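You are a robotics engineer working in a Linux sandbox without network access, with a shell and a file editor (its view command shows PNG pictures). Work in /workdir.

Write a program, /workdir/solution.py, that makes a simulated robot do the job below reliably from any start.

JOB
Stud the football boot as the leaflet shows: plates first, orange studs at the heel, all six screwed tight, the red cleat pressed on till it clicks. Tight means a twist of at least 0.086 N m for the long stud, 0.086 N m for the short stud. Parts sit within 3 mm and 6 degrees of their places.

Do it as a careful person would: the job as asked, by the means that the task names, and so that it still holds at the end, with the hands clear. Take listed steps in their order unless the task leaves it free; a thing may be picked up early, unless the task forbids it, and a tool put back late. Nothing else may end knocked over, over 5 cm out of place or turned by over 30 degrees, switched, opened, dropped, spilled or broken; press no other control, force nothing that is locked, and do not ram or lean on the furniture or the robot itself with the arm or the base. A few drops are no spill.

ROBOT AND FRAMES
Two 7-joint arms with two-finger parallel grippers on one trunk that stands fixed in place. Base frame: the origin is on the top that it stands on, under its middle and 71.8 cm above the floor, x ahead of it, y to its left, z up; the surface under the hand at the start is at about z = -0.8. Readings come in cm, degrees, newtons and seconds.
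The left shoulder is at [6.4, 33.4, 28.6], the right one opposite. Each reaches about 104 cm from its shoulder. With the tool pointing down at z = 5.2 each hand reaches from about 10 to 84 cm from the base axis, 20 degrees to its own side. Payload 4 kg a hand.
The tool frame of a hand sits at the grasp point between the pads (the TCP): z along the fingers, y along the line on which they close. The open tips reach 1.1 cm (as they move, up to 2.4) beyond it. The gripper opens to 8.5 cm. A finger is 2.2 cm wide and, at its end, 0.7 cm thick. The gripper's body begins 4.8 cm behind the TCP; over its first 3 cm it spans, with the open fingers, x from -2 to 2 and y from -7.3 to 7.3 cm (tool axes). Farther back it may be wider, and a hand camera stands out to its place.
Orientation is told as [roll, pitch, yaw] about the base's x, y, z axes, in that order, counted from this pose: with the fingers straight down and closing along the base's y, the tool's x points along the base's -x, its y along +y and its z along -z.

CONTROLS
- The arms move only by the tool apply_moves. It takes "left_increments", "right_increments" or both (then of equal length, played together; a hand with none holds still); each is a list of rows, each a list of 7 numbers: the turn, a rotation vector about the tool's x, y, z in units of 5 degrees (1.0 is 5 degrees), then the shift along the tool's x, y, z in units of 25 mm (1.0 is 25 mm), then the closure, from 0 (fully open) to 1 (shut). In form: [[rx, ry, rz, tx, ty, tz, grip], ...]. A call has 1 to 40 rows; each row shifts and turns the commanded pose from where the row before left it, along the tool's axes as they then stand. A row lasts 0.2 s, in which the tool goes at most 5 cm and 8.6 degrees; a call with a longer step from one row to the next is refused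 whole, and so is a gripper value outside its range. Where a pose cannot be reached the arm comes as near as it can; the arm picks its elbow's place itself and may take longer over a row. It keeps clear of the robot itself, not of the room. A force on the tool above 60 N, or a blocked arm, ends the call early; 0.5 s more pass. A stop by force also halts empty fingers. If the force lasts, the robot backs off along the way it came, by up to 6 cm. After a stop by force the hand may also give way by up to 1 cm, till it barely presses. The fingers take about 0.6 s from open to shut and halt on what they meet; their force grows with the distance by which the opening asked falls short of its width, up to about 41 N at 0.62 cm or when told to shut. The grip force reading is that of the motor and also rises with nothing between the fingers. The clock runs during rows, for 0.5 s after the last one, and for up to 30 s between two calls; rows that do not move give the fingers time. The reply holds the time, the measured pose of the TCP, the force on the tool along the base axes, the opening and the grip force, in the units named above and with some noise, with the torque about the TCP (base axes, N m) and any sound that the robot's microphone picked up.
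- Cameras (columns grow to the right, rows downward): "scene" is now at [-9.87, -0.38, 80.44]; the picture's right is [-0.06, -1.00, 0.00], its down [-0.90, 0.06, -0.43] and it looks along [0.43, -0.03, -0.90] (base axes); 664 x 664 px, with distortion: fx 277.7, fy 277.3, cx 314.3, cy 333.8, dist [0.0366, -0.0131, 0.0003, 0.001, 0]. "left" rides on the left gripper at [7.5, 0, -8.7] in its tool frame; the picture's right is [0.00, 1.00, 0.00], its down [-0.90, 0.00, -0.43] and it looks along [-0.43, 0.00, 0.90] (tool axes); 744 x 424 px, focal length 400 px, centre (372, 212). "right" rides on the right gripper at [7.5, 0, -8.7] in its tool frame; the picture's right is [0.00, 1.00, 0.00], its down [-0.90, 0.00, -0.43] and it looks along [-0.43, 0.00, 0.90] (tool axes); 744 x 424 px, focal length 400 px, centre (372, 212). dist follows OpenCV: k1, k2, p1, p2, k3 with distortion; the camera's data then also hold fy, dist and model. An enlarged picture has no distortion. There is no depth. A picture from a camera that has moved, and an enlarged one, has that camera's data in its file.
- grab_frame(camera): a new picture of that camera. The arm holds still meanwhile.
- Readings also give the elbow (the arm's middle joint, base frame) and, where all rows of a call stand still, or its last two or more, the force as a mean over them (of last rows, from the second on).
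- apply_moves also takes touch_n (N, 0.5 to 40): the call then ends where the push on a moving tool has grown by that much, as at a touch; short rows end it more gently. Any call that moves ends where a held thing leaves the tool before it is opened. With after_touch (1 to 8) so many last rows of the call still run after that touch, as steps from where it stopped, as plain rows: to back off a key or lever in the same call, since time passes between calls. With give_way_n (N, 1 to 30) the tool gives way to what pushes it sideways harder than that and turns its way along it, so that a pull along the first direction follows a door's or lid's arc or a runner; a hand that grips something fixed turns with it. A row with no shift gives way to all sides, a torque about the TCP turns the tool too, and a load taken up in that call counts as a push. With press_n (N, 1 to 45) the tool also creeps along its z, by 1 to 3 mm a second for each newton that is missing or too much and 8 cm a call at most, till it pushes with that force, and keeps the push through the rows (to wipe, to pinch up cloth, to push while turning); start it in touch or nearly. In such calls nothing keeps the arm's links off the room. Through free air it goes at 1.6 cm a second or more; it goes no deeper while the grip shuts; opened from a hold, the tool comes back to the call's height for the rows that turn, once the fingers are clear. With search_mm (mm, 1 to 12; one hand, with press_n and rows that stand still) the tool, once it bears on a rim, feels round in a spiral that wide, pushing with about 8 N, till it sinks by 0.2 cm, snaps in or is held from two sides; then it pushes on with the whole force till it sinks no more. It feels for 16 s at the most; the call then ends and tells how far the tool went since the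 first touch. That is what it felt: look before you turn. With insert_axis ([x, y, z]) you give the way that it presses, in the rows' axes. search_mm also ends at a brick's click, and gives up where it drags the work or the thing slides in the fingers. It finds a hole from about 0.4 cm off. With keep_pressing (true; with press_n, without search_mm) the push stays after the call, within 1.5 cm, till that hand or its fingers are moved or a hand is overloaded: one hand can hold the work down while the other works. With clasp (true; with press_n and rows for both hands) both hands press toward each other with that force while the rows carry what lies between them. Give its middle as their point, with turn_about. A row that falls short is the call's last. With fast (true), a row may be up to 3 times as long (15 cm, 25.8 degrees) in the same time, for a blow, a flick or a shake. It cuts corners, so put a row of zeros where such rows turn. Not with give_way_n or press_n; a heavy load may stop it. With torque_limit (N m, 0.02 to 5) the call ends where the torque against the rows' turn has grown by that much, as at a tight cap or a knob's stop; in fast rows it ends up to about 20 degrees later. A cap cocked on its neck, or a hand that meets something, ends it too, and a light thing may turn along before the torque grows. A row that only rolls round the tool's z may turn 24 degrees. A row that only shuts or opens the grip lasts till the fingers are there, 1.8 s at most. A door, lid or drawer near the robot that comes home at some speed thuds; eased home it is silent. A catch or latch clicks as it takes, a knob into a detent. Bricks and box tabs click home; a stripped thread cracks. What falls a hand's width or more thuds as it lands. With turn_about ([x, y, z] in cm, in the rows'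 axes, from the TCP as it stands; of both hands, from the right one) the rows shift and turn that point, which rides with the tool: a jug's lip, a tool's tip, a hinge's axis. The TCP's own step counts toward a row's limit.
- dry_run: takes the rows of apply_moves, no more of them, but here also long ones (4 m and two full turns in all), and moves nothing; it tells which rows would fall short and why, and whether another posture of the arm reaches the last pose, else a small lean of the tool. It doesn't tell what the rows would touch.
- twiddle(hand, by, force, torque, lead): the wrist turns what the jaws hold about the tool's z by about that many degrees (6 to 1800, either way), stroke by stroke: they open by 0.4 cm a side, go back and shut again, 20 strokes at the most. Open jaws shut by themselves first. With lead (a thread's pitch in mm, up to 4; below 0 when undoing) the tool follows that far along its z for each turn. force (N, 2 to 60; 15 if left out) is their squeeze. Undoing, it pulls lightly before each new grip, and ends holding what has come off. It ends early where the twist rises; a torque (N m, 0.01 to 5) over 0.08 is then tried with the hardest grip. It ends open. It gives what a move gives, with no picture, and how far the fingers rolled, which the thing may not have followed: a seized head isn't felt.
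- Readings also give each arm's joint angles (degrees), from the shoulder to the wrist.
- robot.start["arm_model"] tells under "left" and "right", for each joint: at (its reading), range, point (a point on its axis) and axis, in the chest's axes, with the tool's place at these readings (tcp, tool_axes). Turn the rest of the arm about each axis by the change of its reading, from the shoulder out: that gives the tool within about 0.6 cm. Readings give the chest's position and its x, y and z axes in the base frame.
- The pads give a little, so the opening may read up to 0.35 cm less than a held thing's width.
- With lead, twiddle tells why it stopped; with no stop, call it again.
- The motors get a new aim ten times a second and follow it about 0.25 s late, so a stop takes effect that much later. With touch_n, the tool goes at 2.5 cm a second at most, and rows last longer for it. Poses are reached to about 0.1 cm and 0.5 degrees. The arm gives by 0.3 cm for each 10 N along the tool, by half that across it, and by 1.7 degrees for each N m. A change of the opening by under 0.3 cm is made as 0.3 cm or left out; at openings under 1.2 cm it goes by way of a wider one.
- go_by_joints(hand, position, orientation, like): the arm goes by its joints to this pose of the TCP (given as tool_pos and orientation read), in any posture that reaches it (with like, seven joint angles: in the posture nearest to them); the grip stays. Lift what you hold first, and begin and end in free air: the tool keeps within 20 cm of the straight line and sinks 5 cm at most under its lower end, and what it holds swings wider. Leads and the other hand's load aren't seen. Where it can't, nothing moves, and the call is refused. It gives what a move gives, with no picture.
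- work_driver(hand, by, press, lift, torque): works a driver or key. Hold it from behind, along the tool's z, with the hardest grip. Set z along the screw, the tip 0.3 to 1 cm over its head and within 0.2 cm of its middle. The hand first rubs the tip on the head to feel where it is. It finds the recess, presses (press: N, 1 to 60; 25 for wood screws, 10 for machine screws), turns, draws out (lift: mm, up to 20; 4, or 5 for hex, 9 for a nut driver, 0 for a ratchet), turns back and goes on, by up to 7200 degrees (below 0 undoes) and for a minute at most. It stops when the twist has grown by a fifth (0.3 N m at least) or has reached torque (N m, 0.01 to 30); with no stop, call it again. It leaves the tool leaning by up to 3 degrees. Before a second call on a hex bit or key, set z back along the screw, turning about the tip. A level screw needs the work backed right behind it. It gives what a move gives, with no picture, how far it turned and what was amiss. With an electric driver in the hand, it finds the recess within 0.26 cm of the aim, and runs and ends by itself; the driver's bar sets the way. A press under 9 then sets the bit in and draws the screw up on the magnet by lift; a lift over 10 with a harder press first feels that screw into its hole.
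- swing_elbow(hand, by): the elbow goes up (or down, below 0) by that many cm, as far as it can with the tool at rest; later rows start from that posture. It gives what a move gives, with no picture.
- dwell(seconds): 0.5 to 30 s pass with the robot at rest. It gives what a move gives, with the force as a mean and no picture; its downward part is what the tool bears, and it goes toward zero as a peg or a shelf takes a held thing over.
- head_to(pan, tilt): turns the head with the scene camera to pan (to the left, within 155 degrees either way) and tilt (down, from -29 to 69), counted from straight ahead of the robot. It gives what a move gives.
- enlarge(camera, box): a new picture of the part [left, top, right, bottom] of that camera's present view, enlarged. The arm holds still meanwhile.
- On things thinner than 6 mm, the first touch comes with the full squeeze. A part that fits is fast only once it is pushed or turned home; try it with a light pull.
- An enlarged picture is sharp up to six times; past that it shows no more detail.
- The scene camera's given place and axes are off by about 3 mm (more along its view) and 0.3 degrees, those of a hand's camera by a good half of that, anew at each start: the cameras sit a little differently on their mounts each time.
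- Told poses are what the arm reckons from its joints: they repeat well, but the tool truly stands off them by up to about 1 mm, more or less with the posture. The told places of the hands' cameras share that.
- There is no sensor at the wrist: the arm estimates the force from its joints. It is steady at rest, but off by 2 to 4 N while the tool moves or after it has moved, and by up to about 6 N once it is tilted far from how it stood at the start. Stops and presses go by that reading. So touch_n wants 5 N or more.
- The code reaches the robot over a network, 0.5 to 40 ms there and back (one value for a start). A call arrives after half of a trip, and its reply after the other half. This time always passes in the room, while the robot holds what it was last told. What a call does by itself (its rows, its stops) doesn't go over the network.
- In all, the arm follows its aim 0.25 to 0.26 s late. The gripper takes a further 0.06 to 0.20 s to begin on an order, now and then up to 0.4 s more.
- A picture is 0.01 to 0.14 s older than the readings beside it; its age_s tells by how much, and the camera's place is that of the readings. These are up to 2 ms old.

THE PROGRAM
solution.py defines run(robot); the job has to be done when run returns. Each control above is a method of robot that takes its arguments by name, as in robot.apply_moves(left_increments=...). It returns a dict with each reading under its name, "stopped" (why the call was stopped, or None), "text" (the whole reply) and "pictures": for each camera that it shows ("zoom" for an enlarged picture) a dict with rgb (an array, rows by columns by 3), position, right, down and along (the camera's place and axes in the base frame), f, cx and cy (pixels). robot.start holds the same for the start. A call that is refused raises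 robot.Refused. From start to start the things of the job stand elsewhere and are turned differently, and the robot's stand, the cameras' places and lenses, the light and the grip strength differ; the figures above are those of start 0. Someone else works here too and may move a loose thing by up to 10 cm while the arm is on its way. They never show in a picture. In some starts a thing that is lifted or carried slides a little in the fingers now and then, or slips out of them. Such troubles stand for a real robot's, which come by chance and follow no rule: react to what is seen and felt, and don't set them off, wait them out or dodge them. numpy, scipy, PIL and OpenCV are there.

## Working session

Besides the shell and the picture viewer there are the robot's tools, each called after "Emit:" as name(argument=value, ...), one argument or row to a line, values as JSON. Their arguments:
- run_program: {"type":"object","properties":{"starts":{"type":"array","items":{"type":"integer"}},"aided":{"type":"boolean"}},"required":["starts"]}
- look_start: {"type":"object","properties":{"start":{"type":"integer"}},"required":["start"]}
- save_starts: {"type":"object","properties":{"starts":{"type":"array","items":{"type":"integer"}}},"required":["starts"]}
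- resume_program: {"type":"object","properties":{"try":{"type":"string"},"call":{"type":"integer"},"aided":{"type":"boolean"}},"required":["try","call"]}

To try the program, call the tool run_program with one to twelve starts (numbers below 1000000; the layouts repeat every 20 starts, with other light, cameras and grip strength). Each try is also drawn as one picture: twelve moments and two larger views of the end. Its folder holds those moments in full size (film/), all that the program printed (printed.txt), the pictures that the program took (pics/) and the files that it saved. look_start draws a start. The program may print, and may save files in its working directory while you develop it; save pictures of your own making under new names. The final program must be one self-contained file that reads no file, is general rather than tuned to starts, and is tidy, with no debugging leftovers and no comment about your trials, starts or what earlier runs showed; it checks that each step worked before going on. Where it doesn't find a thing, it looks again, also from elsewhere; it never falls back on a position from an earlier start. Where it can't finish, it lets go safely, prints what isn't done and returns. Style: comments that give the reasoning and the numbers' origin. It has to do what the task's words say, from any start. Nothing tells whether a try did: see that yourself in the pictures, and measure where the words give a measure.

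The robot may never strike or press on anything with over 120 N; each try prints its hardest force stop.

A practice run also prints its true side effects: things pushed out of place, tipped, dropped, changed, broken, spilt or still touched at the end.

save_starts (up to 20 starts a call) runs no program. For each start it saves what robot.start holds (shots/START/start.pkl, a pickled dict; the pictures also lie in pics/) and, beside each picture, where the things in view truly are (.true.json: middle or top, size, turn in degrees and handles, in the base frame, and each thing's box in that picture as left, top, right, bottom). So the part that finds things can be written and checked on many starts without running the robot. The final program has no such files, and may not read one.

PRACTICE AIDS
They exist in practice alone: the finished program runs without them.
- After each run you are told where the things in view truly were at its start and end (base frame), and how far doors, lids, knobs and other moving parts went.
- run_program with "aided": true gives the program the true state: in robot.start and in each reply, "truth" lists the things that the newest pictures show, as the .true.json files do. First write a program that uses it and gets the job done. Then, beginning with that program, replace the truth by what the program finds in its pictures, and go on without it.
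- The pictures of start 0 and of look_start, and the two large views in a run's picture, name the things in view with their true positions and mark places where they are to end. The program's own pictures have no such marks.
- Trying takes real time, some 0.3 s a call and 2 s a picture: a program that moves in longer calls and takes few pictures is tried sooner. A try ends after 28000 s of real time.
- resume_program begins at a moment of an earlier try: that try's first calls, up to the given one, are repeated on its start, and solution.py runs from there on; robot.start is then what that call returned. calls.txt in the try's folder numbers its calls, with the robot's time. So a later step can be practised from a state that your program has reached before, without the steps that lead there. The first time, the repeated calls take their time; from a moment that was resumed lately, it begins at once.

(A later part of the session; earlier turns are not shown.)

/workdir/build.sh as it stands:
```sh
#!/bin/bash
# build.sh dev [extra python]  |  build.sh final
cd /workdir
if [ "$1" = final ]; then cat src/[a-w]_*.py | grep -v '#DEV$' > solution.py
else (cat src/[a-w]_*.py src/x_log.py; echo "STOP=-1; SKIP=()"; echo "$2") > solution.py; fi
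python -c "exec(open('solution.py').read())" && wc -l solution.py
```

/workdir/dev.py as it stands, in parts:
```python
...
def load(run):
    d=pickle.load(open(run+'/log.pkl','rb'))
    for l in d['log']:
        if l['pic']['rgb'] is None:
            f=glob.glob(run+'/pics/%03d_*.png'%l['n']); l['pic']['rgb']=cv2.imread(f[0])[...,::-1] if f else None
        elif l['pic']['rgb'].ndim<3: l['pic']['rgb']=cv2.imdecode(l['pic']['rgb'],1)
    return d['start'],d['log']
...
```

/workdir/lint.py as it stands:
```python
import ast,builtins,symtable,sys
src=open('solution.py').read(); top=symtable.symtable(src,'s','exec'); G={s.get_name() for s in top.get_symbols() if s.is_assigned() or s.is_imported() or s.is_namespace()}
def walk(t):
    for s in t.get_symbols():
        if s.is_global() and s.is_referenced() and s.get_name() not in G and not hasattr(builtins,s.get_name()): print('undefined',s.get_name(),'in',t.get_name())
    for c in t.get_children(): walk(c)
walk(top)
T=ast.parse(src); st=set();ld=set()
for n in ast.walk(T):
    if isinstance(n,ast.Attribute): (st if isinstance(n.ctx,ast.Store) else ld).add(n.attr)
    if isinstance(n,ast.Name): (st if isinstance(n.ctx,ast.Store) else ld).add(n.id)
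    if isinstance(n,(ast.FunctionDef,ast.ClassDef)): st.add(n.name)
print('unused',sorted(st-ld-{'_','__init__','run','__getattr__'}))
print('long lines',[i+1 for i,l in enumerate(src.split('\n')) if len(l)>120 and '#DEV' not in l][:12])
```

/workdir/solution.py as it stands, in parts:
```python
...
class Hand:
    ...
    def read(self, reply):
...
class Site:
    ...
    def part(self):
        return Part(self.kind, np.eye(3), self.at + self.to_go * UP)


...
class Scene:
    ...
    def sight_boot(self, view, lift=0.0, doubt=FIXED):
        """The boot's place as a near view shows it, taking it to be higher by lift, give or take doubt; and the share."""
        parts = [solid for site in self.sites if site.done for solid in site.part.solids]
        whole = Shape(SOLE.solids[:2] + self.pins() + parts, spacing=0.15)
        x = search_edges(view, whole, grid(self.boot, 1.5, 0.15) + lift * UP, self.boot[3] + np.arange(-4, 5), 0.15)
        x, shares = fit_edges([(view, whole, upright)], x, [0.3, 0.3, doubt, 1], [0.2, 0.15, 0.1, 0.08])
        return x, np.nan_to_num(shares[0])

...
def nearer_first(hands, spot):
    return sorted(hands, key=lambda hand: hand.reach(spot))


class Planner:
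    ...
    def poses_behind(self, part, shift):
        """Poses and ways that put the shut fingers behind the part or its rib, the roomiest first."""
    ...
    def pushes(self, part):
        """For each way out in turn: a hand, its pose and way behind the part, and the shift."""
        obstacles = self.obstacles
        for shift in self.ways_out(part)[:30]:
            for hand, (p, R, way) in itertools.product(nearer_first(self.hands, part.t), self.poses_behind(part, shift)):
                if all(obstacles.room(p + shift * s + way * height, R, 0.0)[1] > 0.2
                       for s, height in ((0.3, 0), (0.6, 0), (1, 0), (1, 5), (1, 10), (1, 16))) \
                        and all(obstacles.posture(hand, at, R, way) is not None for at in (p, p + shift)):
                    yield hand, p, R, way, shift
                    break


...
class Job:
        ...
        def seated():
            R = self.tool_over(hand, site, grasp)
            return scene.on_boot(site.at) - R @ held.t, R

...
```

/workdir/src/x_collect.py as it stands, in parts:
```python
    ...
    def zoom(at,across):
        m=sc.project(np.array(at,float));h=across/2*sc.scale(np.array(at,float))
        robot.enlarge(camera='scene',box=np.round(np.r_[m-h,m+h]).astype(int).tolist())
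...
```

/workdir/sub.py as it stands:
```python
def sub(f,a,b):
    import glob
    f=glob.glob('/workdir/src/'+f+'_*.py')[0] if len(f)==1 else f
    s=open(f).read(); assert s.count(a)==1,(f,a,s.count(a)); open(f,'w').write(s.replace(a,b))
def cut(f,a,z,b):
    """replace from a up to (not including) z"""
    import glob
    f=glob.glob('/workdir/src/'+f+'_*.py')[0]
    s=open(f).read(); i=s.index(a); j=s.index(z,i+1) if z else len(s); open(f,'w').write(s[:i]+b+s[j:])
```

```bash
cd /workdir && python - <<'E'
p='src/a_base.py'; s=open(p).read()
doc='''"""Stud a football boot in the leaflet's order: three plates, the centre cleat, two long and four short studs.

The holes have about a millimetre of play, less than the cameras are off. So each hand first feels the
sole's height and calibrates its camera on the boot's posts. Then, for each part:

1. the head finds it by colour, and a hand's camera measures it from two sides by fitting its edges;
2. a grasp is planned that keeps the hand clear of everything; a part that lies is stood up first;
3. over the boot, one picture shows both the part in the fingers and the posts, and it is lowered by feel;
4. a stud is screwed down till its collar forces the jaws apart, the cleat pressed till its click is heard;
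5. a picture and a touch from above confirm that it is seated.

A step that fails raises Trouble and is begun again with a fresh look, which also covers parts that
were moved or dropped. Units are cm, degrees and newtons; poses are in the robot's base frame.
"""

'''
open(p,'w').write(doc+s)
E
python - <<'E'
from sub import *
sub('f','''"""The boot's place as a near view shows it, taking it to be higher by lift, give or take doubt; and the share."""''','''"""The boot's place in a near view, taking it to be higher by lift, give or take doubt; and the share."""''')
sub('g','''            for hand, (p, R, way) in itertools.product(nearer_first(self.hands, part.t), self.poses_behind(part, shift)):
''','''            poses = self.poses_behind(part, shift)
            for hand, (p, R, way) in itertools.product(nearer_first(self.hands, part.t), poses):
''')
E
./build.sh final; python lint.py; grep -n "note(\|TAG\|SKIP\|STOP\|DEV\|open(\|truth\|print(" solution.py; python -m pyflakes solution.py 2>&1 | head; ls shots | head -30; ls runs/045_start400 runs/045_start400/pics | head -30
```

```text
2208 solution.py
unused []
long lines []
2202:                print(f"Not done: the {site.name} ({reasons[site]}).")
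2204:            print(f"Not done: taking the hands away ({unparked}).")
python3.13: No module named pyflakes
0
1
10
1019
11
12
13
14
15
16
17
18
19
2
20
21
24
3
31
34
38
39
4
5
54
58
59
6
7
79
runs/045_start400:
calls.txt
film
film.png
log.pkl
notes.txt
pics
printed.txt
solution.py
states.pkl
trace.txt

runs/045_start400/pics:
000_left.json
000_left.png
000_right.json
000_right.png
000_scene.json
000_scene.png
014_scene.json
014_scene.png
015_zoom.json
015_zoom.png
016_zoom.json
016_zoom.png
018_zoom.json
018_zoom.png
021_right.json
021_right.png
035_zoom.json
```

```bash
cd /workdir && python - <<'E'
import glob,cv2,json,numpy as np,re
ims=[]
for r in sorted(glob.glob('runs/045_*'))[:6]:
    f=sorted(glob.glob(r+'/pics/*zoom.png'))[0]
    im=cv2.imread(f); j=json.load(open(f[:-4]+'.json'))
    ims.append(im)
print(ims[0].shape, j.keys())
h,w=ims[0].shape[:2]
out=np.vstack([np.hstack([cv2.resize(i[:h//2,w//2-60:],None,fx=1.5,fy=1.5,interpolation=cv2.INTER_CUBIC) for i in ims[k:k+3]]) for k in (0,3)])
cv2.imwrite('pics/a.png',out); print(out.shape)
E
ls pics | head -50; ls runs | head -5
```

```text
(664, 664, 3) dict_keys(['position', 'right', 'down', 'along', 'f', 'cx', 'cy', 'age_s'])
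(996, 1764, 3)
a.png
b.png
cal.pkl
m0.png
m1.png
parts.pkl
002_start0
004_start0
005_start0
006_start0
007_start0
```

View /workdir/pics/a.png

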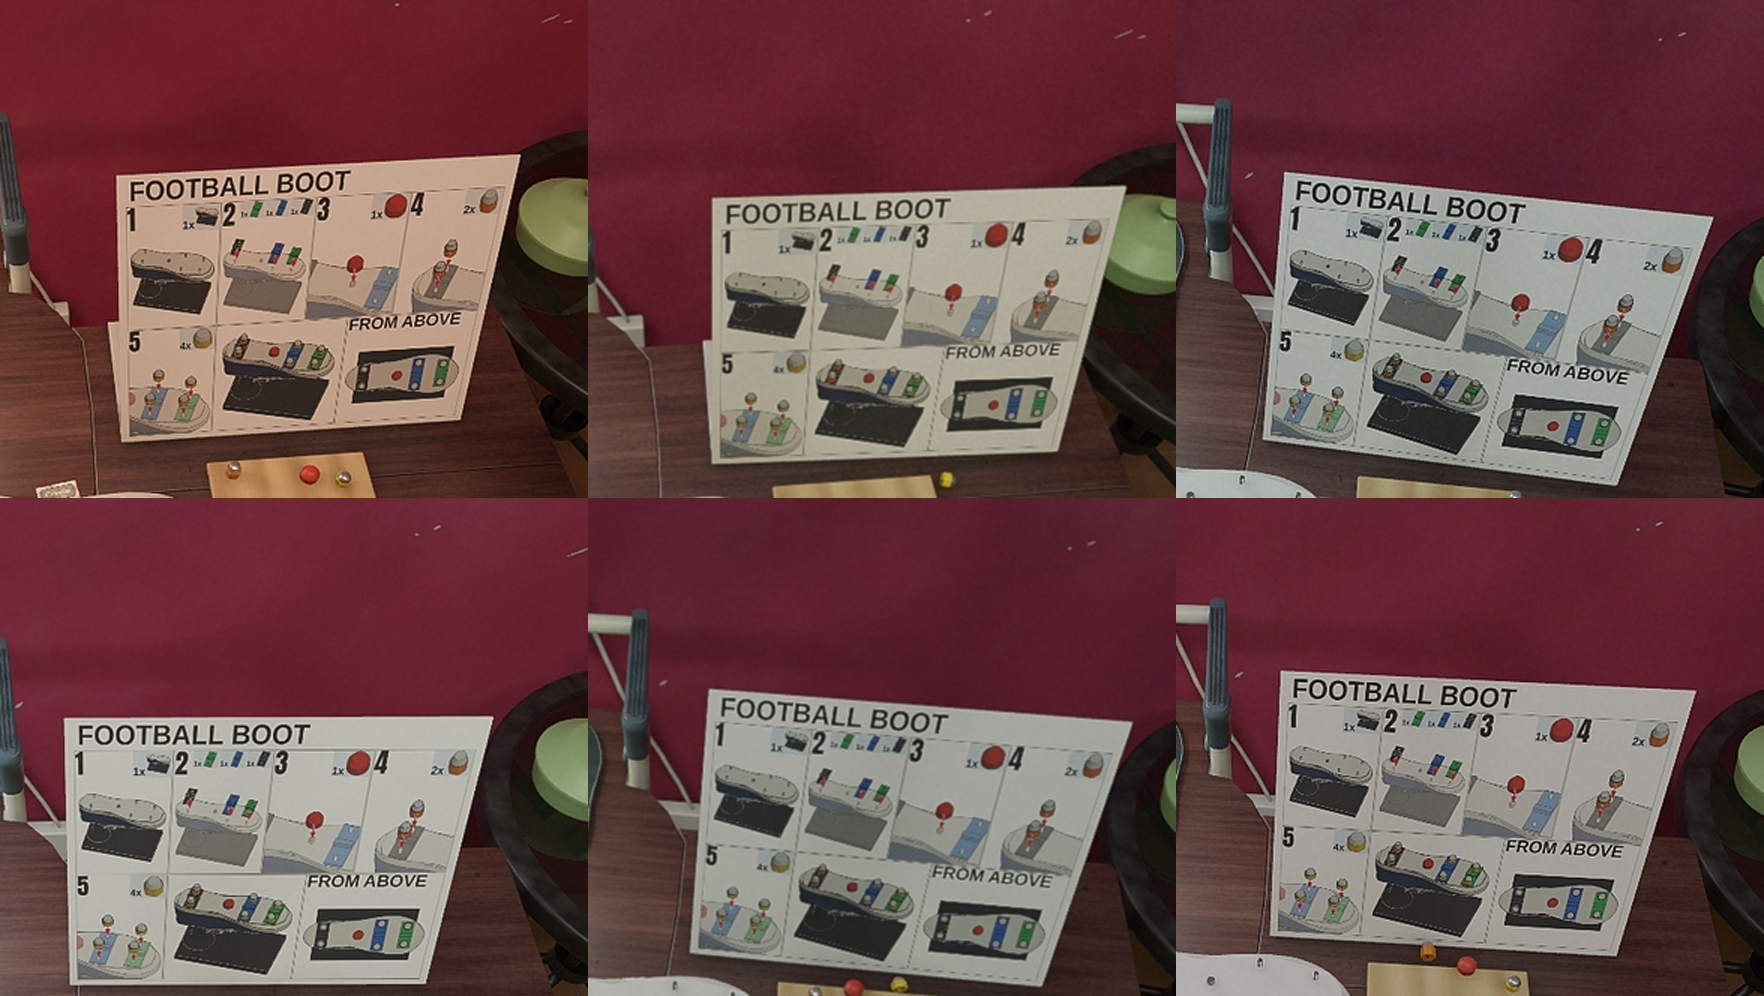

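Emit:
run_program(
  starts=[509,513,514,515,516,517,518,519,7000,7001,7002,7003],
)

```text
start 509: the program ran to its end; ended at 2437 s after 1352 calls; force stops 0; side effects: none; picture: runs/046_start509/film.png
truly, at the start (base frame, cm): football boot middle [30.5, -0.7, 7.2], turned -90.0 degrees; black stud plate middle [34.0, 18.5, 1.7], turned -93.0 degrees; blue stud plate middle [39.4, 26.2, 1.7], turned -93.0 degrees; green stud plate middle [29.4, 26.7, 1.7], turned -93.0 degrees; long stud middle [25.2, -31.1, 0.9], turned -93.0 degrees; long stud middle [39.7, -20.3, 0.9], turned 25.0 degrees; short stud middle [25.5, -25.1, 0.7], turned -93.0 degrees; short stud middle [35.8, -33.2, 0.7], turned 56.0 degrees; short stud middle [25.1, -16.9, 0.7], turned -130.0 degrees; short stud middle [31.5, -25.5, 0.7], turned -93.0 degrees; centre cleat middle [40.8, -30.1, 0.7], turned 65.0 degrees; football boot leaflet middle [54.0, -30.4, 12.4], turned -95.0 degrees; sticker middle [40.7, 1.6, -0.9], turned -84.0 degrees; boot stud board middle [31.5, -25.5, -0.5], turned -93.0 degrees
truly, at the end (base frame, cm): football boot middle [29.8, -2.1, 7.2], turned -92.0 degrees; black stud plate middle [30.1, 6.6, 14.7], turned -92.0 degrees; blue stud plate middle [29.8, -5.3, 14.7], turned -92.0 degrees; green stud plate middle [29.5, -11.0, 14.7], turned -92.0 degrees; long stud middle [28.1, 6.8, 15.5], turned -107.0 degrees; long stud middle [32.0, 6.6, 15.5], turned -32.0 degrees; short stud middle [32.4, -5.4, 15.3], turned -131.0 degrees; short stud middle [27.4, -10.8, 15.3], turned 32.0 degrees; short stud middle [31.6, -11.0, 15.3], turned -102.0 degrees; short stud middle [27.0, -5.2, 15.3], turned -138.0 degrees; centre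 cleat middle [29.8, -0.9, 14.9], turned -83.0 degrees
truly, parts that move: right desk drawer slides from 0 (shut) to 260 (open) mm: 0 at the start, 0 to 0 on the way, 0 at the end; lamp head turns from 0 (shut) to 30 (open) degrees: 0.1 at the start, 0.1 to 0.1 on the way, 0.1 at the end; left desk drawer slides from 0 (shut) to 260 (open) mm: 0 at the start, 0 to 0 on the way, 0 at the end

start 513: the program ran to its end; ended at 2397 s after 1366 calls; force stops 0; side effects: none; picture: runs/046_start513/film.png
truly, at the start (base frame, cm): football boot middle [24.9, -3.6, 7.5], turned -84.0 degrees; black stud plate middle [25.4, 14.5, 2.0], turned -85.0 degrees; blue stud plate middle [29.7, 22.9, 2.0], turned -85.0 degrees; green stud plate middle [19.7, 22.0, 2.0], turned -85.0 degrees; long stud middle [27.7, -35.6, 1.3], turned -125.0 degrees; long stud middle [38.3, -22.1, 1.3], turned 98.0 degrees; short stud middle [23.5, -29.9, 1.0], turned -85.0 degrees; short stud middle [37.3, -38.0, 1.0], turned -49.0 degrees; short stud middle [23.0, -23.9, 1.0], turned -85.0 degrees; short stud middle [32.9, -32.1, 1.0], turned -22.0 degrees; centre cleat middle [39.4, -28.9, 1.1], turned 146.0 degrees; football boot leaflet middle [52.1, -26.7, 12.7], turned -85.0 degrees; right insole middle [59.2, 12.3, 0.1], turned 12.0 degrees; left insole middle [58.7, 13.1, -0.3], turned 14.0 degrees; insole ball middle [68.1, 14.3, 0.1], turned to -0.0 degrees (shut -50.0, open 65.0); insole ball middle [67.5, 15.1, -0.3], turned to -0.0 degrees (shut -50.0, open 65.0)
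truly, at the end (base frame, cm): football boot middle [24.6, -4.7, 7.5], turned -85.0 degrees; black stud plate middle [23.8, 4.0, 15.0], turned -85.0 degrees; blue stud plate middle [25.0, -7.9, 15.0], turned -85.0 degrees; green stud plate middle [25.5, -13.6, 15.0], turned -85.0 degrees; long stud middle [21.9, 3.9, 15.9], turned -168.0 degrees; long stud middle [25.8, 4.2, 15.9], turned 15.0 degrees; short stud middle [27.6, -7.7, 15.6], turned -96.0 degrees; short stud middle [27.5, -13.3, 15.6], turned -40.0 degrees; short stud middle [23.3, -13.7, 15.6], turned -101.0 degrees; short stud middle [22.2, -8.2, 15.6], turned -12.0 degrees; centre cleat middle [24.5, -3.5, 15.3], turned -56.0 degrees; lamp head middle [58.4, 46.2, 33.8], turned to 0.2 degrees (shut 0.0, open 30.0); lamp switch middle [63.8, 47.1, 41.1], turned to 60.0 degrees (shut 0.0, open 60.0)
truly, parts that move: insole ball turns from -50 (shut) to 65 (open) degrees: -0 at the start, -0 to -0 on the way, -0 at the end; insole ball turns from -50 (shut) to 65 (open) degrees: -0 at the start, -0 to -0 on the way, -0 at the end; lamp head turns from 0 (shut) to 30 (open) degrees: 0.1 at the start, 0.1 to 0.2 on the way, 0.2 at the end; lamp switch turns from 0 (shut) to 60 (open) degrees: 60 at the start, 60 to 60 on the way, 60 at the end; left desk drawer slides from 0 (shut) to 260 (open) mm: 0 at the start, 0 to 0 on the way, 0 at the end; right desk drawer slides from 0 (shut) to 260 (open) mm: 0 at the start, 0 to 0 on the way, 0 at the end

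start 514: the program ran to its end; ended at 2388 s after 1340 calls; force stops 0; side effects: none; picture: runs/046_start514/film.png
truly, at the start (base frame, cm): football boot middle [28.2, 5.2, 7.9], turned -91.0 degrees; black stud plate middle [33.2, 23.8, 2.3], turned -88.0 degrees; blue stud plate middle [37.8, 32.0, 2.3], turned -88.0 degrees; green stud plate middle [27.8, 31.6, 2.3], turned -88.0 degrees; long stud middle [31.5, -33.2, 0.8], turned 134.0 degrees; long stud middle [37.3, -10.5, 1.6], turned 12.0 degrees; short stud middle [30.2, -20.4, 1.3], turned 120.0 degrees; short stud middle [38.8, -29.9, 0.9], turned -19.0 degrees; short stud middle [27.1, -11.6, 1.3], turned 28.0 degrees; short stud middle [33.8, -15.6, 1.3], turned -121.0 degrees; centre cleat middle [40.6, -25.6, 1.4], turned -117.0 degrees; sticker middle [39.3, 8.0, -0.2], turned -79.0 degrees; stud plate board middle [33.0, 27.8, 0.8], turned -88.0 degrees; football boot leaflet middle [54.9, -15.1, 13.0], turned -90.0 degrees; right insole middle [64.8, 19.9, 0.4], turned 8.0 degrees; left insole middle [64.3, 20.8, 0.0], turned 10.0 degrees
truly, at the end (base frame, cm): football boot middle [27.9, 4.1, 7.9], turned -92.0 degrees; black stud plate middle [28.2, 12.8, 15.3], turned -92.0 degrees; blue stud plate middle [27.7, 0.9, 15.3], turned -92.0 degrees; green stud plate middle [27.6, -4.8, 15.3], turned -92.0 degrees; long stud middle [30.2, 12.8, 16.2], turned 119.0 degrees; long stud middle [26.3, 13.0, 16.2], turned 31.0 degrees; short stud middle [25.1, 1.0, 15.9], turned 61.0 degrees; short stud middle [29.6, -4.8, 15.9], turned 39.0 degrees; short stud middle [25.4, -4.6, 15.9], turned 35.0 degrees; short stud middle [30.5, 0.8, 15.9], turned -179.0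 degrees; centre cleat middle [27.9, 5.3, 15.6], turned 161.0 degrees; lamp head middle [69.8, 48.2, 34.1], turned to 0.1 degrees (shut 0.0, open 30.0); lamp switch middle [74.8, 50.5, 41.5], turned to 60.0 degrees (shut 0.0, open 60.0)
truly, parts that move: lamp head turns from 0 (shut) to 30 (open) degrees: 0.1 at the start, 0.1 to 0.1 on the way, 0.1 at the end; lamp switch turns from 0 (shut) to 60 (open) degrees: 60 at the start, 60 to 60 on the way, 60 at the end; left desk drawer slides from 0 (shut) to 260 (open) mm: 0 at the start, 0 to 0 on the way, 0 at the end; right desk drawer slides from 0 (shut) to 260 (open) mm: 0 at the start, 0 to 0 on the way, 0 at the end

start 515: the program ran to its end; ended at 2340 s after 1352 calls; force stops 0; side effects: none; picture: runs/046_start515/film.png
truly, at the start (base frame, cm): football boot middle [27.8, 7.2, 7.6], turned -83.0 degrees; black stud plate middle [29.6, 25.6, 2.1], turned -86.0 degrees; blue stud plate middle [34.1, 33.9, 2.1], turned -86.0 degrees; green stud plate middle [24.1, 33.2, 2.1], turned -86.0 degrees; long stud middle [33.7, -31.8, 0.5], turned -55.0 degrees; long stud middle [36.9, -10.0, 1.3], turned -153.0 degrees; short stud middle [26.2, -24.2, 1.1], turned 29.0 degrees; short stud middle [39.1, -25.3, 1.1], turned 27.0 degrees; short stud middle [25.9, -10.4, 1.1], turned -72.0 degrees; short stud middle [31.3, -14.5, 1.1], turned 57.0 degrees; centre cleat middle [39.4, -18.3, 1.1], turned -106.0 degrees; football boot leaflet middle [56.2, -17.3, 12.8], turned -84.0 degrees; sticker middle [38.7, 10.9, -0.5], turned -76.0 degrees; stud plate board middle [29.4, 29.6, 0.5], turned -86.0 degrees; boot stud board middle [33.2, -17.1, -0.1], turned -85.0 degrees
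truly, at the end (base frame, cm): football boot middle [28.2, 5.6, 7.6], turned -84.0 degrees; black stud plate middle [27.3, 14.3, 15.1], turned -84.0 degrees; blue stud plate middle [28.4, 2.4, 15.1], turned -84.0 degrees; green stud plate middle [29.2, -3.2, 15.1], turned -84.0 degrees; long stud middle [29.3, 14.6, 15.9], turned -84.0 degrees; long stud middle [25.4, 14.2, 15.9], turned -157.0 degrees; short stud middle [27.0, -3.3, 15.7], turned -43.0 degrees; short stud middle [31.2, 2.7, 15.7], turned -42.0 degrees; short stud middle [31.2, -2.9, 15.7], turned -49.0 degrees; short stud middle [25.8, 2.2, 15.7], turned 22.0 degrees; centre cleat middle [28.1, 6.8, 15.3], turned -138.0 degrees; lamp head middle [67.0, 52.7, 33.9], turned to 0.1 degrees (shut 0.0, open 30.0); lamp switch middle [71.9, 55.3, 41.2], turned to 60.0 degrees (shut 0.0, open 60.0)
truly, parts that move: lamp head turns from 0 (shut) to 30 (open) degrees: 0.1 at the start, 0.1 to 0.1 on the way, 0.1 at the end; lamp switch turns from 0 (shut) to 60 (open) degrees: 60 at the start, 60 to 60 on the way, 60 at the end; right desk drawer slides from 0 (shut) to 260 (open) mm: 0 at the start, 0 to 0 on the way, 0 at the end; left desk drawer slides from 0 (shut) to 260 (open) mm: 0 at the start, 0 to 0 on the way, 0 at the end

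start 516: the program ran to its end; ended at 2431 s after 1368 calls; force stops 0; side effects: none; picture: runs/046_start516/film.png
truly, at the start (base frame, cm): football boot middle [24.8, 4.8, 7.7], turned -89.0 degrees; black stud plate middle [31.9, 23.3, 2.2], turned -95.0 degrees; blue stud plate middle [37.6, 30.8, 2.2], turned -95.0 degrees; green stud plate middle [27.6, 31.7, 2.2], turned -95.0 degrees; long stud middle [22.1, -36.7, 0.6], turned -73.0 degrees; long stud middle [36.4, -10.2, 0.6], turned 37.0 degrees; short stud middle [19.5, -18.9, 1.2], turned -2.0 degrees; short stud middle [38.0, -24.0, 0.5], turned -90.0 degrees; short stud middle [21.6, -13.3, 1.2], turned -95.0 degrees; short stud middle [24.6, -18.7, 1.2], turned 142.0 degrees; centre cleat middle [32.6, -21.9, 1.2], turned 178.0 degrees; football boot leaflet middle [49.8, -21.4, 12.9], turned -95.0 degrees; sticker middle [37.3, 6.9, -0.3], turned -86.0 degrees
truly, at the end (base frame, cm): football boot middle [24.4, 3.1, 7.7], turned -90.0 degrees; black stud plate middle [24.5, 11.9, 15.2], turned -91.0 degrees; blue stud plate middle [24.3, -0.1, 15.2], turned -90.0 degrees; green stud plate middle [24.5, -5.7, 15.2], turned -90.0 degrees; long stud middle [26.4, 11.9, 16.0], turned -71.0 degrees; long stud middle [22.5, 11.9, 16.0], turned 118.0 degrees; short stud middle [27.1, -0.1, 15.8], turned -31.0 degrees; short stud middle [26.5, -5.7, 15.8], turned -111.0 degrees; short stud middle [22.3, -5.7, 15.8], turned -100.0 degrees; short stud middle [21.7, 0.0, 15.8], turned 101.0 degrees; centre cleat middle [24.4, 4.3, 15.5], turned 172.0 degrees; lamp head middle [72.4, 43.2, 34.0], turned to 0.1 degrees (shut 0.0, open 30.0)
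truly, parts that move: lamp head turns from 0 (shut) to 30 (open) degrees: 0.1 at the start, 0.1 to 0.1 on the way, 0.1 at the end; left desk drawer slides from 0 (shut) to 260 (open) mm: 0 at the start, 0 to 0 on the way, 0 at the end; right desk drawer slides from 0 (shut) to 260 (open) mm: 0 at the start, 0 to 0 on the way, 0 at the end

start 517: the program ran to its end; ended at 2299 s after 1299 calls; force stops 0; side effects: none; picture: runs/046_start517/film.png
truly, at the start (base frame, cm): football boot middle [22.7, -2.2, 7.3], turned -91.0 degrees; black stud plate middle [25.5, 15.8, 1.7], turned -88.0 degrees; blue stud plate middle [30.2, 23.9, 1.7], turned -88.0 degrees; green stud plate middle [20.3, 23.7, 1.7], turned -88.0 degrees; long stud middle [22.9, -45.4, 0.2], turned 35.0 degrees; long stud middle [34.5, -20.4, 1.0], turned -122.0 degrees; short stud middle [20.7, -28.4, 0.7], turned -88.0 degrees; short stud middle [33.9, -37.3, 0.7], turned 39.0 degrees; short stud middle [21.0, -24.3, 0.7], turned 85.0 degrees; short stud middle [26.7, -28.2, 0.7], turned -88.0 degrees; centre cleat middle [32.8, -32.1, 0.8], turned 70.0 degrees; football boot leaflet middle [48.6, -26.4, 12.4], turned -88.0 degrees; boot stud board middle [26.7, -28.2, -0.4], turned -88.0 degrees; sticker middle [33.6, -0.5, -0.8], turned -79.0 degrees
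truly, at the end (base frame, cm): football boot middle [22.6, -3.1, 7.3], turned -91.0 degrees; black stud plate middle [22.7, 5.6, 14.7], turned -91.0 degrees; blue stud plate middle [22.4, -6.3, 14.7], turned -91.0 degrees; green stud plate middle [22.4, -12.0, 14.7], turned -91.0 degrees; long stud middle [24.7, 5.6, 15.6], turned 53.0 degrees; long stud middle [20.8, 5.7, 15.6], turned 158.0 degrees; short stud middle [25.2, -6.4, 15.3], turned -123.0 degrees; short stud middle [24.4, -12.0, 15.3], turned 69.0 degrees; short stud middle [20.2, -11.8, 15.3], turned 55.0 degrees; short stud middle [19.8, -6.2, 15.3], turned -122.0 degrees; centre cleat middle [22.6, -1.9, 15.0], turned 128.0 degrees; lamp head middle [64.1, 39.8, 33.5], turned to 0.1 degrees (shut 0.0, open 30.0); lamp switch middle [69.1, 42.1, 40.9], turned to 60.0 degrees (shut 0.0, open 60.0)
truly, parts that move: lamp head turns from 0 (shut) to 30 (open) degrees: 0.1 at the start, 0.1 to 0.1 on the way, 0.1 at the end; lamp switch turns from 0 (shut) to 60 (open) degrees: 60 at the start, 60 to 60 on the way, 60 at the end; left desk drawer slides from 0 (shut) to 260 (open) mm: 0 at the start, 0 to 0 on the way, 0 at the end; right desk drawer slides from 0 (shut) to 260 (open) mm: 0 at the start, 0 to 0 on the way, 0 at the end

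start 518: the program ran to its end; ended at 2349 s after 1339 calls; force stops 0; side effects: none; picture: runs/046_start518/film.png
truly, at the start (base frame, cm): football boot middle [26.3, 7.1, 7.3], turned -90.0 degrees; black stud plate middle [29.4, 25.6, 1.8], turned -92.0 degrees; blue stud plate middle [34.7, 33.4, 1.8], turned -92.0 degrees; green stud plate middle [24.7, 33.7, 1.8], turned -92.0 degrees; long stud middle [23.7, -27.5, 1.1], turned 2.0 degrees; long stud middle [34.2, -12.6, 1.1], turned -92.0 degrees; short stud middle [21.9, -21.7, 0.8], turned 174.0 degrees; short stud middle [37.3, -27.8, 0.8], turned -21.0 degrees; short stud middle [22.2, -12.2, 0.8], turned -92.0 degrees; short stud middle [27.9, -14.0, 0.8], turned 153.0 degrees; centre cleat middle [38.7, -19.2, 0.5], turned 169.0 degrees; football boot leaflet middle [50.8, -18.7, 12.5], turned -92.0 degrees; sticker middle [36.6, 8.8, -0.7], turned -82.0 degrees; boot stud board middle [28.0, -18.4, -0.3], turned -92.0 degrees; stud plate board middle [29.6, 29.6, 0.3], turned -92.0 degrees
truly, at the end (base frame, cm): football boot middle [26.0, 6.1, 7.3], turned -90.0 degrees; black stud plate middle [26.0, 14.8, 14.8], turned -90.0 degrees; blue stud plate middle [25.9, 2.9, 14.8], turned -91.0 degrees; green stud plate middle [25.9, -2.8, 14.8], turned -91.0 degrees; long stud middle [28.0, 14.9, 15.6], turned -26.0 degrees; long stud middle [24.1, 14.9, 15.6], turned -151.0 degrees; short stud middle [28.7, 2.9, 15.4], turned 123.0 degrees; short stud middle [28.0, -2.7, 15.4], turned 166.0 degrees; short stud middle [23.8, -2.7, 15.4], turned -172.0 degrees; short stud middle [23.3, 2.9, 15.4], turned 102.0 degrees; centre cleat middle [26.0, 7.3, 15.1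], turned -10.0 degrees; lamp head middle [69.4, 47.2, 33.6], turned to 0.1 degrees (shut 0.0, open 30.0); lamp switch middle [74.6, 49.2, 40.9], turned to 60.0 degrees (shut 0.0, open 60.0)
truly, parts that move: lamp head turns from 0 (shut) to 30 (open) degrees: 0.1 at the start, 0.1 to 0.1 on the way, 0.1 at the end; lamp switch turns from 0 (shut) to 60 (open) degrees: 60 at the start, 60 to 60 on the way, 60 at the end; left desk drawer slides from 0 (shut) to 260 (open) mm: 0 at the start, 0 to 0 on the way, 0 at the end; right desk drawer slides from 0 (shut) to 260 (open) mm: 0 at the start, 0 to 0 on the way, 0 at the end

start 519: the program ran to its end; ended at 2814 s after 1558 calls; force stops 0; side effects: none; picture: runs/046_start519/film.png
truly, at the start (base frame, cm): football boot middle [25.3, 6.0, 7.8], turned -88.0 degrees; black stud plate middle [29.1, 25.1, 2.3], turned -94.0 degrees; blue stud plate middle [34.6, 32.8, 2.3], turned -94.0 degrees; green stud plate middle [24.6, 33.4, 2.3], turned -94.0 degrees; long stud middle [21.2, -28.6, 0.6], turned 16.0 degrees; long stud middle [39.8, -10.5, 0.6], turned 99.0 degrees; short stud middle [22.8, -23.5, 1.3], turned 121.0 degrees; short stud middle [36.8, -30.0, 0.5], turned 66.0 degrees; short stud middle [26.6, -12.0, 1.3], turned -9.0 degrees; short stud middle [31.4, -22.1, 1.3], turned 51.0 degrees; centre cleat middle [41.0, -16.0, 0.7], turned -96.0 degrees; football boot leaflet middle [51.5, -17.4, 13.0], turned -90.0 degrees; sticker middle [36.4, 9.5, -0.2], turned -80.0 degrees; boot stud board middle [28.7, -18.0, 0.2], turned -90.0 degrees; stud plate board middle [29.4, 29.1, 0.8], turned -94.0 degrees
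truly, at the end (base frame, cm): football boot middle [25.0, 5.0, 7.8], turned -89.0 degrees; black stud plate middle [24.8, 13.7, 15.3], turned -89.0 degrees; blue stud plate middle [24.9, 1.7, 15.3], turned -89.0 degrees; green stud plate middle [25.0, -3.9, 15.3], turned -89.0 degrees; long stud middle [23.0, 13.8, 16.1], turned -120.0 degrees; long stud middle [26.8, 13.8, 16.1], turned -82.0 degrees; short stud middle [23.0, -3.8, 15.9], turned -12.0 degrees; short stud middle [27.2, -3.8, 15.9], turned 66.0 degrees; short stud middle [27.7, 1.8, 15.9], turned 3.0 degrees; short stud middle [22.3, 1.8, 15.9], turned 19.0 degrees; centre cleat middle [25.0, 6.2, 15.6], turned 153.0 degrees; lamp head middle [68.0, 49.0, 34.1], turned to 0.1 degrees (shut 0.0, open 30.0); lamp switch middle [73.0, 51.1, 41.4], turned to 60.0 degrees (shut 0.0, open 60.0)
truly, parts that move: lamp head turns from 0 (shut) to 30 (open) degrees: 0.1 at the start, 0.1 to 0.1 on the way, 0.1 at the end; lamp switch turns from 0 (shut) to 60 (open) degrees: 60 at the start, 60 to 60 on the way, 60 at the end; right desk drawer slides from 0 (shut) to 260 (open) mm: 0 at the start, 0 to 0 on the way, 0 at the end; left desk drawer slides from 0 (shut) to 260 (open) mm: 0 at the start, 0 to 0 on the way, 0 at the end

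start 7000: the program ran to its end; ended at 2279 s after 1296 calls; force stops 0; side effects: none; picture: runs/046_start7000/film.png
truly, at the start (base frame, cm): football boot middle [24.5, 0.4, 7.8], turned -93.0 degrees; black stud plate middle [27.9, 19.8, 2.3], turned -85.0 degrees; blue stud plate middle [32.1, 28.2, 2.3], turned -85.0 degrees; green stud plate middle [22.2, 27.3, 2.3], turned -85.0 degrees; long stud middle [31.8, -38.3, 0.7], turned -147.0 degrees; long stud middle [39.3, -16.7, 1.5], turned 30.0 degrees; short stud middle [29.5, -23.5, 1.3], turned 149.0 degrees; short stud middle [38.2, -29.5, 1.3], turned -85.0 degrees; short stud middle [25.2, -18.6, 1.3], turned -85.0 degrees; short stud middle [33.1, -22.3, 1.3], turned -43.0 degrees; centre cleat middle [38.9, -25.7, 1.3], turned 40.0 degrees; football boot leaflet middle [55.2, -23.8, 13.0], turned -85.0 degrees; sticker middle [37.0, 4.0, -0.3], turned -75.0 degrees; right insole middle [61.6, 17.4, 0.3], turned 11.0 degrees; left insole middle [61.1, 18.3, -0.1], turned 13.0 degrees; insole ball middle [70.5, 19.4, 0.3], turned to -0.0 degrees (shut -50.0, open 65.0)
truly, at the end (base frame, cm): football boot middle [24.4, -0.5, 7.8], turned -93.0 degrees; black stud plate middle [24.9, 8.2, 15.3], turned -93.0 degrees; blue stud plate middle [24.2, -3.6, 15.3], turned -93.0 degrees; green stud plate middle [23.9, -9.3, 15.3], turned -93.0 degrees; long stud middle [26.9, 8.2, 16.1], turned -156.0 degrees; long stud middle [23.0, 8.4, 16.1], turned -51.0 degrees; short stud middle [26.9, -3.9, 15.9], turned 113.0 degrees; short stud middle [21.8, -9.2, 15.9], turned -119.0 degrees; short stud middle [26.0, -9.4, 15.9], turned -105.0 degrees; short stud middle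 [21.5, -3.5, 15.9], turned -75.0 degrees; centre cleat middle [24.5, 0.7, 15.5], turned -27.0 degrees; lamp head middle [65.0, 46.0, 34.1], turned to 0.1 degrees (shut 0.0, open 30.0); lamp switch middle [69.8, 48.6, 41.4], turned to 60.0 degrees (shut 0.0, open 60.0)
truly, parts that move: insole ball turns from -50 (shut) to 65 (open) degrees: -0 at the start, -0 to -0 on the way, -0 at the end; lamp head turns from 0 (shut) to 30 (open) degrees: 0.1 at the start, 0.1 to 0.1 on the way, 0.1 at the end; lamp switch turns from 0 (shut) to 60 (open) degrees: 60 at the start, 60 to 60 on the way, 60 at the end; right desk drawer slides from 0 (shut) to 260 (open) mm: 0 at the start, 0 to 0 on the way, 0 at the end; left desk drawer slides from 0 (shut) to 260 (open) mm: 0 at the start, 0 to 0 on the way, 0 at the end

start 7001: the program ran to its end; ended at 2374 s after 1340 calls; force stops 0; side effects: none; picture: runs/046_start7001/film.png
truly, at the start (base frame, cm): football boot middle [23.5, 3.2, 7.5], turned -85.0 degrees; black stud plate middle [26.3, 21.7, 1.9], turned -88.0 degrees; blue stud plate middle [31.1, 29.9, 1.9], turned -88.0 degrees; green stud plate middle [21.1, 29.5, 1.9], turned -88.0 degrees; long stud middle [27.6, -34.8, 0.4], turned -16.0 degrees; long stud middle [34.1, -14.6, 1.2], turned -85.0 degrees; short stud middle [23.0, -18.9, 0.9], turned -18.0 degrees; short stud middle [38.5, -31.6, 0.2], turned 170.0 degrees; short stud middle [25.4, -13.6, 0.9], turned 153.0 degrees; short stud middle [28.6, -21.1, 0.9], turned -85.0 degrees; centre cleat middle [33.5, -23.3, 1.0], turned -170.0 degrees; football boot leaflet middle [51.6, -24.3, 12.6], turned -87.0 degrees; sticker middle [34.0, 7.0, -0.6], turned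 -76.0 degrees; boot stud board middle [28.6, -21.1, -0.2], turned -85.0 degrees; stud plate board middle [26.2, 25.7, 0.4], turned -88.0 degrees; right insole middle [58.7, 20.3, 0.0], turned 11.0 degrees
truly, at the end (base frame, cm): football boot middle [23.4, 1.8, 7.5], turned -87.0 degrees; black stud plate middle [22.8, 10.5, 14.9], turned -87.0 degrees; blue stud plate middle [23.6, -1.4, 14.9], turned -87.0 degrees; green stud plate middle [23.9, -7.0, 14.9], turned -87.0 degrees; long stud middle [24.8, 10.7, 15.8], turned -27.0 degrees; long stud middle [20.9, 10.5, 15.8], turned -127.0 degrees; short stud middle [26.2, -1.2, 15.5], turned -52.0 degrees; short stud middle [25.9, -6.9, 15.5], turned 38.0 degrees; short stud middle [21.7, -7.1, 15.5], turned 151.0 degrees; short stud middle [20.8, -1.5, 15.5], turned -118.0 degrees; centre cleat middle [23.3, 3.0, 15.2], turned 178.0 degrees; lamp head middle [62.1, 48.9, 33.7], turned to 0.1 degrees (shut 0.0, open 30.0); lamp switch middle [67.0, 51.5, 41.1], turned to 60.0 degrees (shut 0.0, open 60.0)
truly, parts that move: lamp head turns from 0 (shut) to 30 (open) degrees: 0.1 at the start, 0.1 to 0.1 on the way, 0.1 at the end; lamp switch turns from 0 (shut) to 60 (open) degrees: 60 at the start, 60 to 60 on the way, 60 at the end; right desk drawer slides from 0 (shut) to 260 (open) mm: 0 at the start, 0 to 0 on the way, 0 at the end; left desk drawer slides from 0 (shut) to 260 (open) mm: 0 at the start, 0 to 0 on the way, 0 at the end

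start 7002: the program ran to its end; ended at 2331 s after 1325 calls; force stops 0; side effects: none; picture: runs/046_start7002/film.png
truly, at the start (base frame, cm): football boot middle [27.5, 6.1, 7.6], turned -103.0 degrees; black stud plate middle [33.0, 24.8, 2.1], turned -97.0 degrees; blue stud plate middle [38.9, 32.1, 2.1], turned -97.0 degrees; green stud plate middle [29.0, 33.3, 2.1], turned -97.0 degrees; long stud middle [19.0, -30.8, 0.5], turned -142.0 degrees; long stud middle [32.9, -12.9, 1.3], turned -61.0 degrees; short stud middle [22.8, -20.7, 1.1], turned -175.0 degrees; short stud middle [35.2, -28.4, 1.1], turned 54.0 degrees; short stud middle [24.0, -16.3, 1.1], turned -22.0 degrees; short stud middle [29.9, -20.0, 1.1], turned 40.0 degrees; centre cleat middle [33.7, -19.6, 1.1], turned -97.0 degrees; football boot leaflet middle [50.3, -21.7, 12.8], turned -99.0 degrees; sticker middle [38.7, 7.4, -0.5], turned -87.0 degrees; boot stud board middle [27.7, -18.9, -0.1], turned -97.0 degrees; right insole middle [65.6, 15.4, 0.1], turned -1.0 degrees; yellow toothbrush middle [56.6, 25.6, 0.3], turned -10.0 degrees
truly, at the end (base frame, cm): football boot middle [27.1, 4.4, 7.6], turned -105.0 degrees; black stud plate middle [29.5, 12.8, 15.1], turned -105.0 degrees; blue stud plate middle [26.2, 1.3, 15.1], turned -105.0 degrees; green stud plate middle [24.8, -4.2, 15.1], turned -105.0 degrees; long stud middle [31.3, 12.3, 15.9], turned 169.0 degrees; long stud middle [27.6, 13.4, 15.9], turned -116.0 degrees; short stud middle [22.8, -3.6, 15.7], turned 100.0 degrees; short stud middle [26.8, -4.7, 15.7], turned -66.0 degrees; short stud middle [28.9, 0.6, 15.7], turned -112.0 degrees; short stud middle [23.7, 2.0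, 15.7], turned -3.0 degrees; centre cleat middle [27.4, 5.5, 15.3], turned -124.0 degrees
truly, parts that move: right desk drawer slides from 0 (shut) to 260 (open) mm: 0 at the start, 0 to 0 on the way, 0 at the end; lamp head turns from 0 (shut) to 30 (open) degrees: 0.1 at the start, 0.1 to 0.1 on the way, 0.1 at the end; left desk drawer slides from 0 (shut) to 260 (open) mm: 0 at the start, 0 to 0 on the way, 0 at the end

start 7003: the program ran to its end; ended at 2667 s after 1514 calls; force stops 0; side effects: none; picture: runs/046_start7003/film.png
truly, at the start (base frame, cm): football boot middle [20.4, 4.6, 7.7], turned -92.0 degrees; black stud plate middle [23.4, 22.9, 2.2], turned -88.0 degrees; blue stud plate middle [28.2, 31.0, 2.2], turned -88.0 degrees; green stud plate middle [18.2, 30.7, 2.2], turned -88.0 degrees; long stud middle [21.6, -30.5, 1.4], turned 52.0 degrees; long stud middle [30.6, -14.9, 1.4], turned -88.0 degrees; short stud middle [23.2, -25.3, 1.2], turned 136.0 degrees; short stud middle [30.3, -30.2, 1.2], turned -159.0 degrees; short stud middle [21.5, -14.7, 1.2], turned -14.0 degrees; short stud middle [26.1, -20.2, 1.2], turned -146.0 degrees; centre cleat middle [33.8, -20.5, 1.2], turned -77.0 degrees; football boot leaflet middle [47.4, -18.1, 12.9], turned -90.0 degrees; sticker middle [31.6, 6.6, -0.3], turned -79.0 degrees; boot stud board middle [24.8, -21.1, 0.0], turned -88.0 degrees
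truly, at the end (base frame, cm): football boot middle [19.4, 5.5, 7.7], turned -94.0 degrees; black stud plate middle [20.0, 14.4, 15.2], turned -94.0 degrees; blue stud plate middle [19.2, 2.3, 15.2], turned -94.0 degrees; green stud plate middle [18.8, -3.3, 15.2], turned -93.0 degrees; long stud middle [22.0, 14.2, 16.0], turned 42.0 degrees; long stud middle [18.1, 14.5, 16.0], turned -17.0 degrees; short stud middle [21.8, 2.1, 15.8], turned 77.0 degrees; short stud middle [20.8, -3.4, 15.8], turned -159.0 degrees; short stud middle [16.6, -3.1, 15.8], turned -99.0 degrees; short stud middle [16.5, 2.5, 15.8], turned 166.0 degrees; centre cleat middle [19.5, 6.7, 15.5], turned -173.0 degrees; lamp head middle [62.0, 47.0, 34.0], turned to 0.1 degrees (shut 0.0, open 30.0); lamp switch middle [67.0, 49.3, 41.3], turned to 60.0 degrees (shut 0.0, open 60.0)
truly, parts that move: lamp head turns from 0 (shut) to 30 (open) degrees: 0.1 at the start, 0.1 to 0.1 on the way, 0.1 at the end; lamp switch turns from 0 (shut) to 60 (open) degrees: 60 at the start, 60 to 60 on the way, 60 at the end; left desk drawer slides from 0 (shut) to 260 (open) mm: 0 at the start, 0 to 0 on the way, 0 at the end; right desk drawer slides from 0 (shut) to 260 (open) mm: 0 at the start, 0 to 0 on the way, 0 at the end
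Not done: the first long stud on the black plate (the first long stud on the black plate does not get tight).
```

```bash
cd /workdir && cp solution.py old/final_046.py && cp -r src old/src_046 && ls runs/046_start7003 && sed -n '1,5p' runs/046_start7003/calls.txt && wc runs/046_start7003/calls.txt && grep -n -v apply_moves runs/046_start7003/calls.txt | sed -n '50,100p' | cut -c1-80
```

```text
calls.txt
film
film.png
pics
printed.txt
solution.py
1 1.4 s apply_moves
2 3.1 s swing_elbow
3 10.2 s apply_moves
4 11.6 s apply_moves
5 18.7 s apply_moves
 1514  6056 37149 runs/046_start7003/calls.txt
207:207 416.3 s enlarge
209:209 419.5 s enlarge
214:214 432.1 s enlarge
225:225 449.8 s enlarge
233:233 460.9 s enlarge
239:239 467.4 s enlarge
251:251 487.9 s go_by_joints
260:260 508.6 s enlarge
261:261 508.7 s enlarge
262:262 508.8 s enlarge
265:265 514.3 s enlarge
267:267 517.5 s enlarge
272:272 530.7 s enlarge
283:283 547.6 s enlarge
292:292 559.9 s enlarge
298:298 566.4 s enlarge
432:432 785.0 s swing_elbow
435:435 793.0 s enlarge
437:437 795.9 s swing_elbow
439:439 797.7 s grab_frame
443:443 801.8 s enlarge
445:445 804.8 s swing_elbow
453:453 816.6 s enlarge
462:462 830.4 s enlarge
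471:471 844.6 s enlarge
479:479 861.9 s enlarge
480:480 862.0 s enlarge
481:481 862.1 s enlarge
484:484 866.4 s enlarge
486:486 869.6 s enlarge
491:491 884.5 s enlarge
502:502 902.6 s enlarge
510:510 913.3 s enlarge
516:516 920.5 s enlarge
592:592 1072.9 s swing_elbow
595:595 1080.4 s enlarge
606:606 1106.6 s go_by_joints
608:608 1107.8 s enlarge
609:609 1108.0 s enlarge
610:610 1108.0 s enlarge
613:613 1113.2 s enlarge
615:615 1116.5 s enlarge
620:620 1130.2 s enlarge
631:631 1145.9 s enlarge
640:640 1158.2 s enlarge
644:644 1163.6 s swing_elbow
647:647 1166.5 s enlarge
750:750 1369.3 s enlarge
760:760 1392.1 s enlarge
761:761 1392.3 s enlarge
762:762 1392.4 s enlarge
```

View /workdir/runs/046_start7003/film.png

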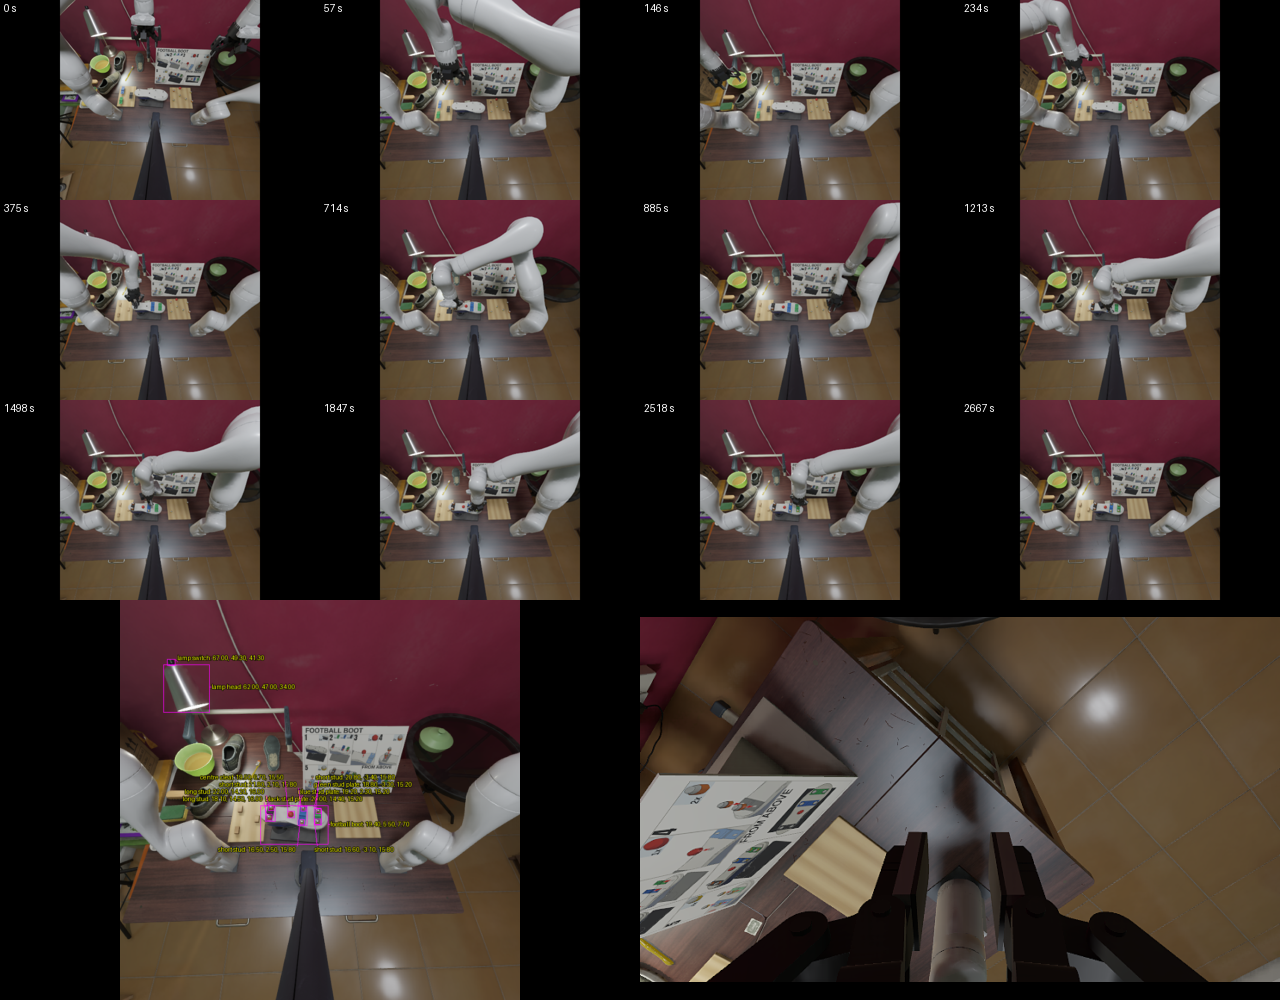

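```bash
cd /workdir && sed -n '296,436p' runs/046_start7003/calls.txt | awk '{printf "%s:%.1f ", $1, $2-p; p=$2}'; echo; ./build.sh dev "STOP=4"
```

```text
296:564.8 297:1.6 298:0.0 299:1.7 300:3.2 301:1.1 302:2.0 303:3.1 304:1.4 305:5.6 306:1.3 307:1.0 308:5.5 309:1.5 310:5.6 311:1.1 312:0.9 313:5.6 314:1.1 315:5.6 316:1.1 317:1.0 318:5.5 319:0.9 320:5.6 321:1.3 322:0.9 323:5.6 324:0.9 325:5.6 326:1.1 327:1.0 328:5.5 329:0.9 330:5.6 331:1.1 332:0.9 333:5.6 334:0.9 335:5.6 336:1.1 337:1.0 338:5.5 339:0.9 340:1.0 341:0.9 342:0.9 343:1.0 344:0.9 345:1.0 346:0.9 347:0.9 348:1.0 349:0.9 350:0.9 351:1.0 352:0.9 353:1.0 354:0.9 355:0.9 356:1.0 357:0.9 358:0.9 359:1.0 360:0.9 361:0.9 362:1.0 363:0.9 364:1.2 365:0.9 366:5.5 367:1.9 368:0.9 369:1.4 370:1.0 371:1.4 372:1.0 373:0.9 374:1.5 375:1.2 376:0.9 377:1.0 378:0.9 379:1.4 380:1.0 381:0.9 382:1.5 383:1.0 384:0.9 385:0.9 386:1.0 387:0.9 388:1.0 389:0.9 390:0.9 391:1.0 392:0.9 393:0.9 394:1.0 395:0.9 396:1.0 397:0.9 398:3.1 399:1.5 400:0.9 401:0.9 402:1.0 403:0.9 404:0.9 405:1.0 406:0.9 407:1.0 408:1.9 409:1.3 410:1.5 411:0.9 412:1.5 413:1.0 414:0.9 415:1.0 416:0.9 417:0.9 418:1.0 419:0.9 420:0.9 421:1.6 422:0.9 423:1.0 424:0.9 425:3.3 426:1.4 427:0.9 428:0.9 429:1.0 430:1.1 431:1.2 432:2.3 433:6.4 434:1.5 435:0.1 436:1.7 
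2311 solution.py
```

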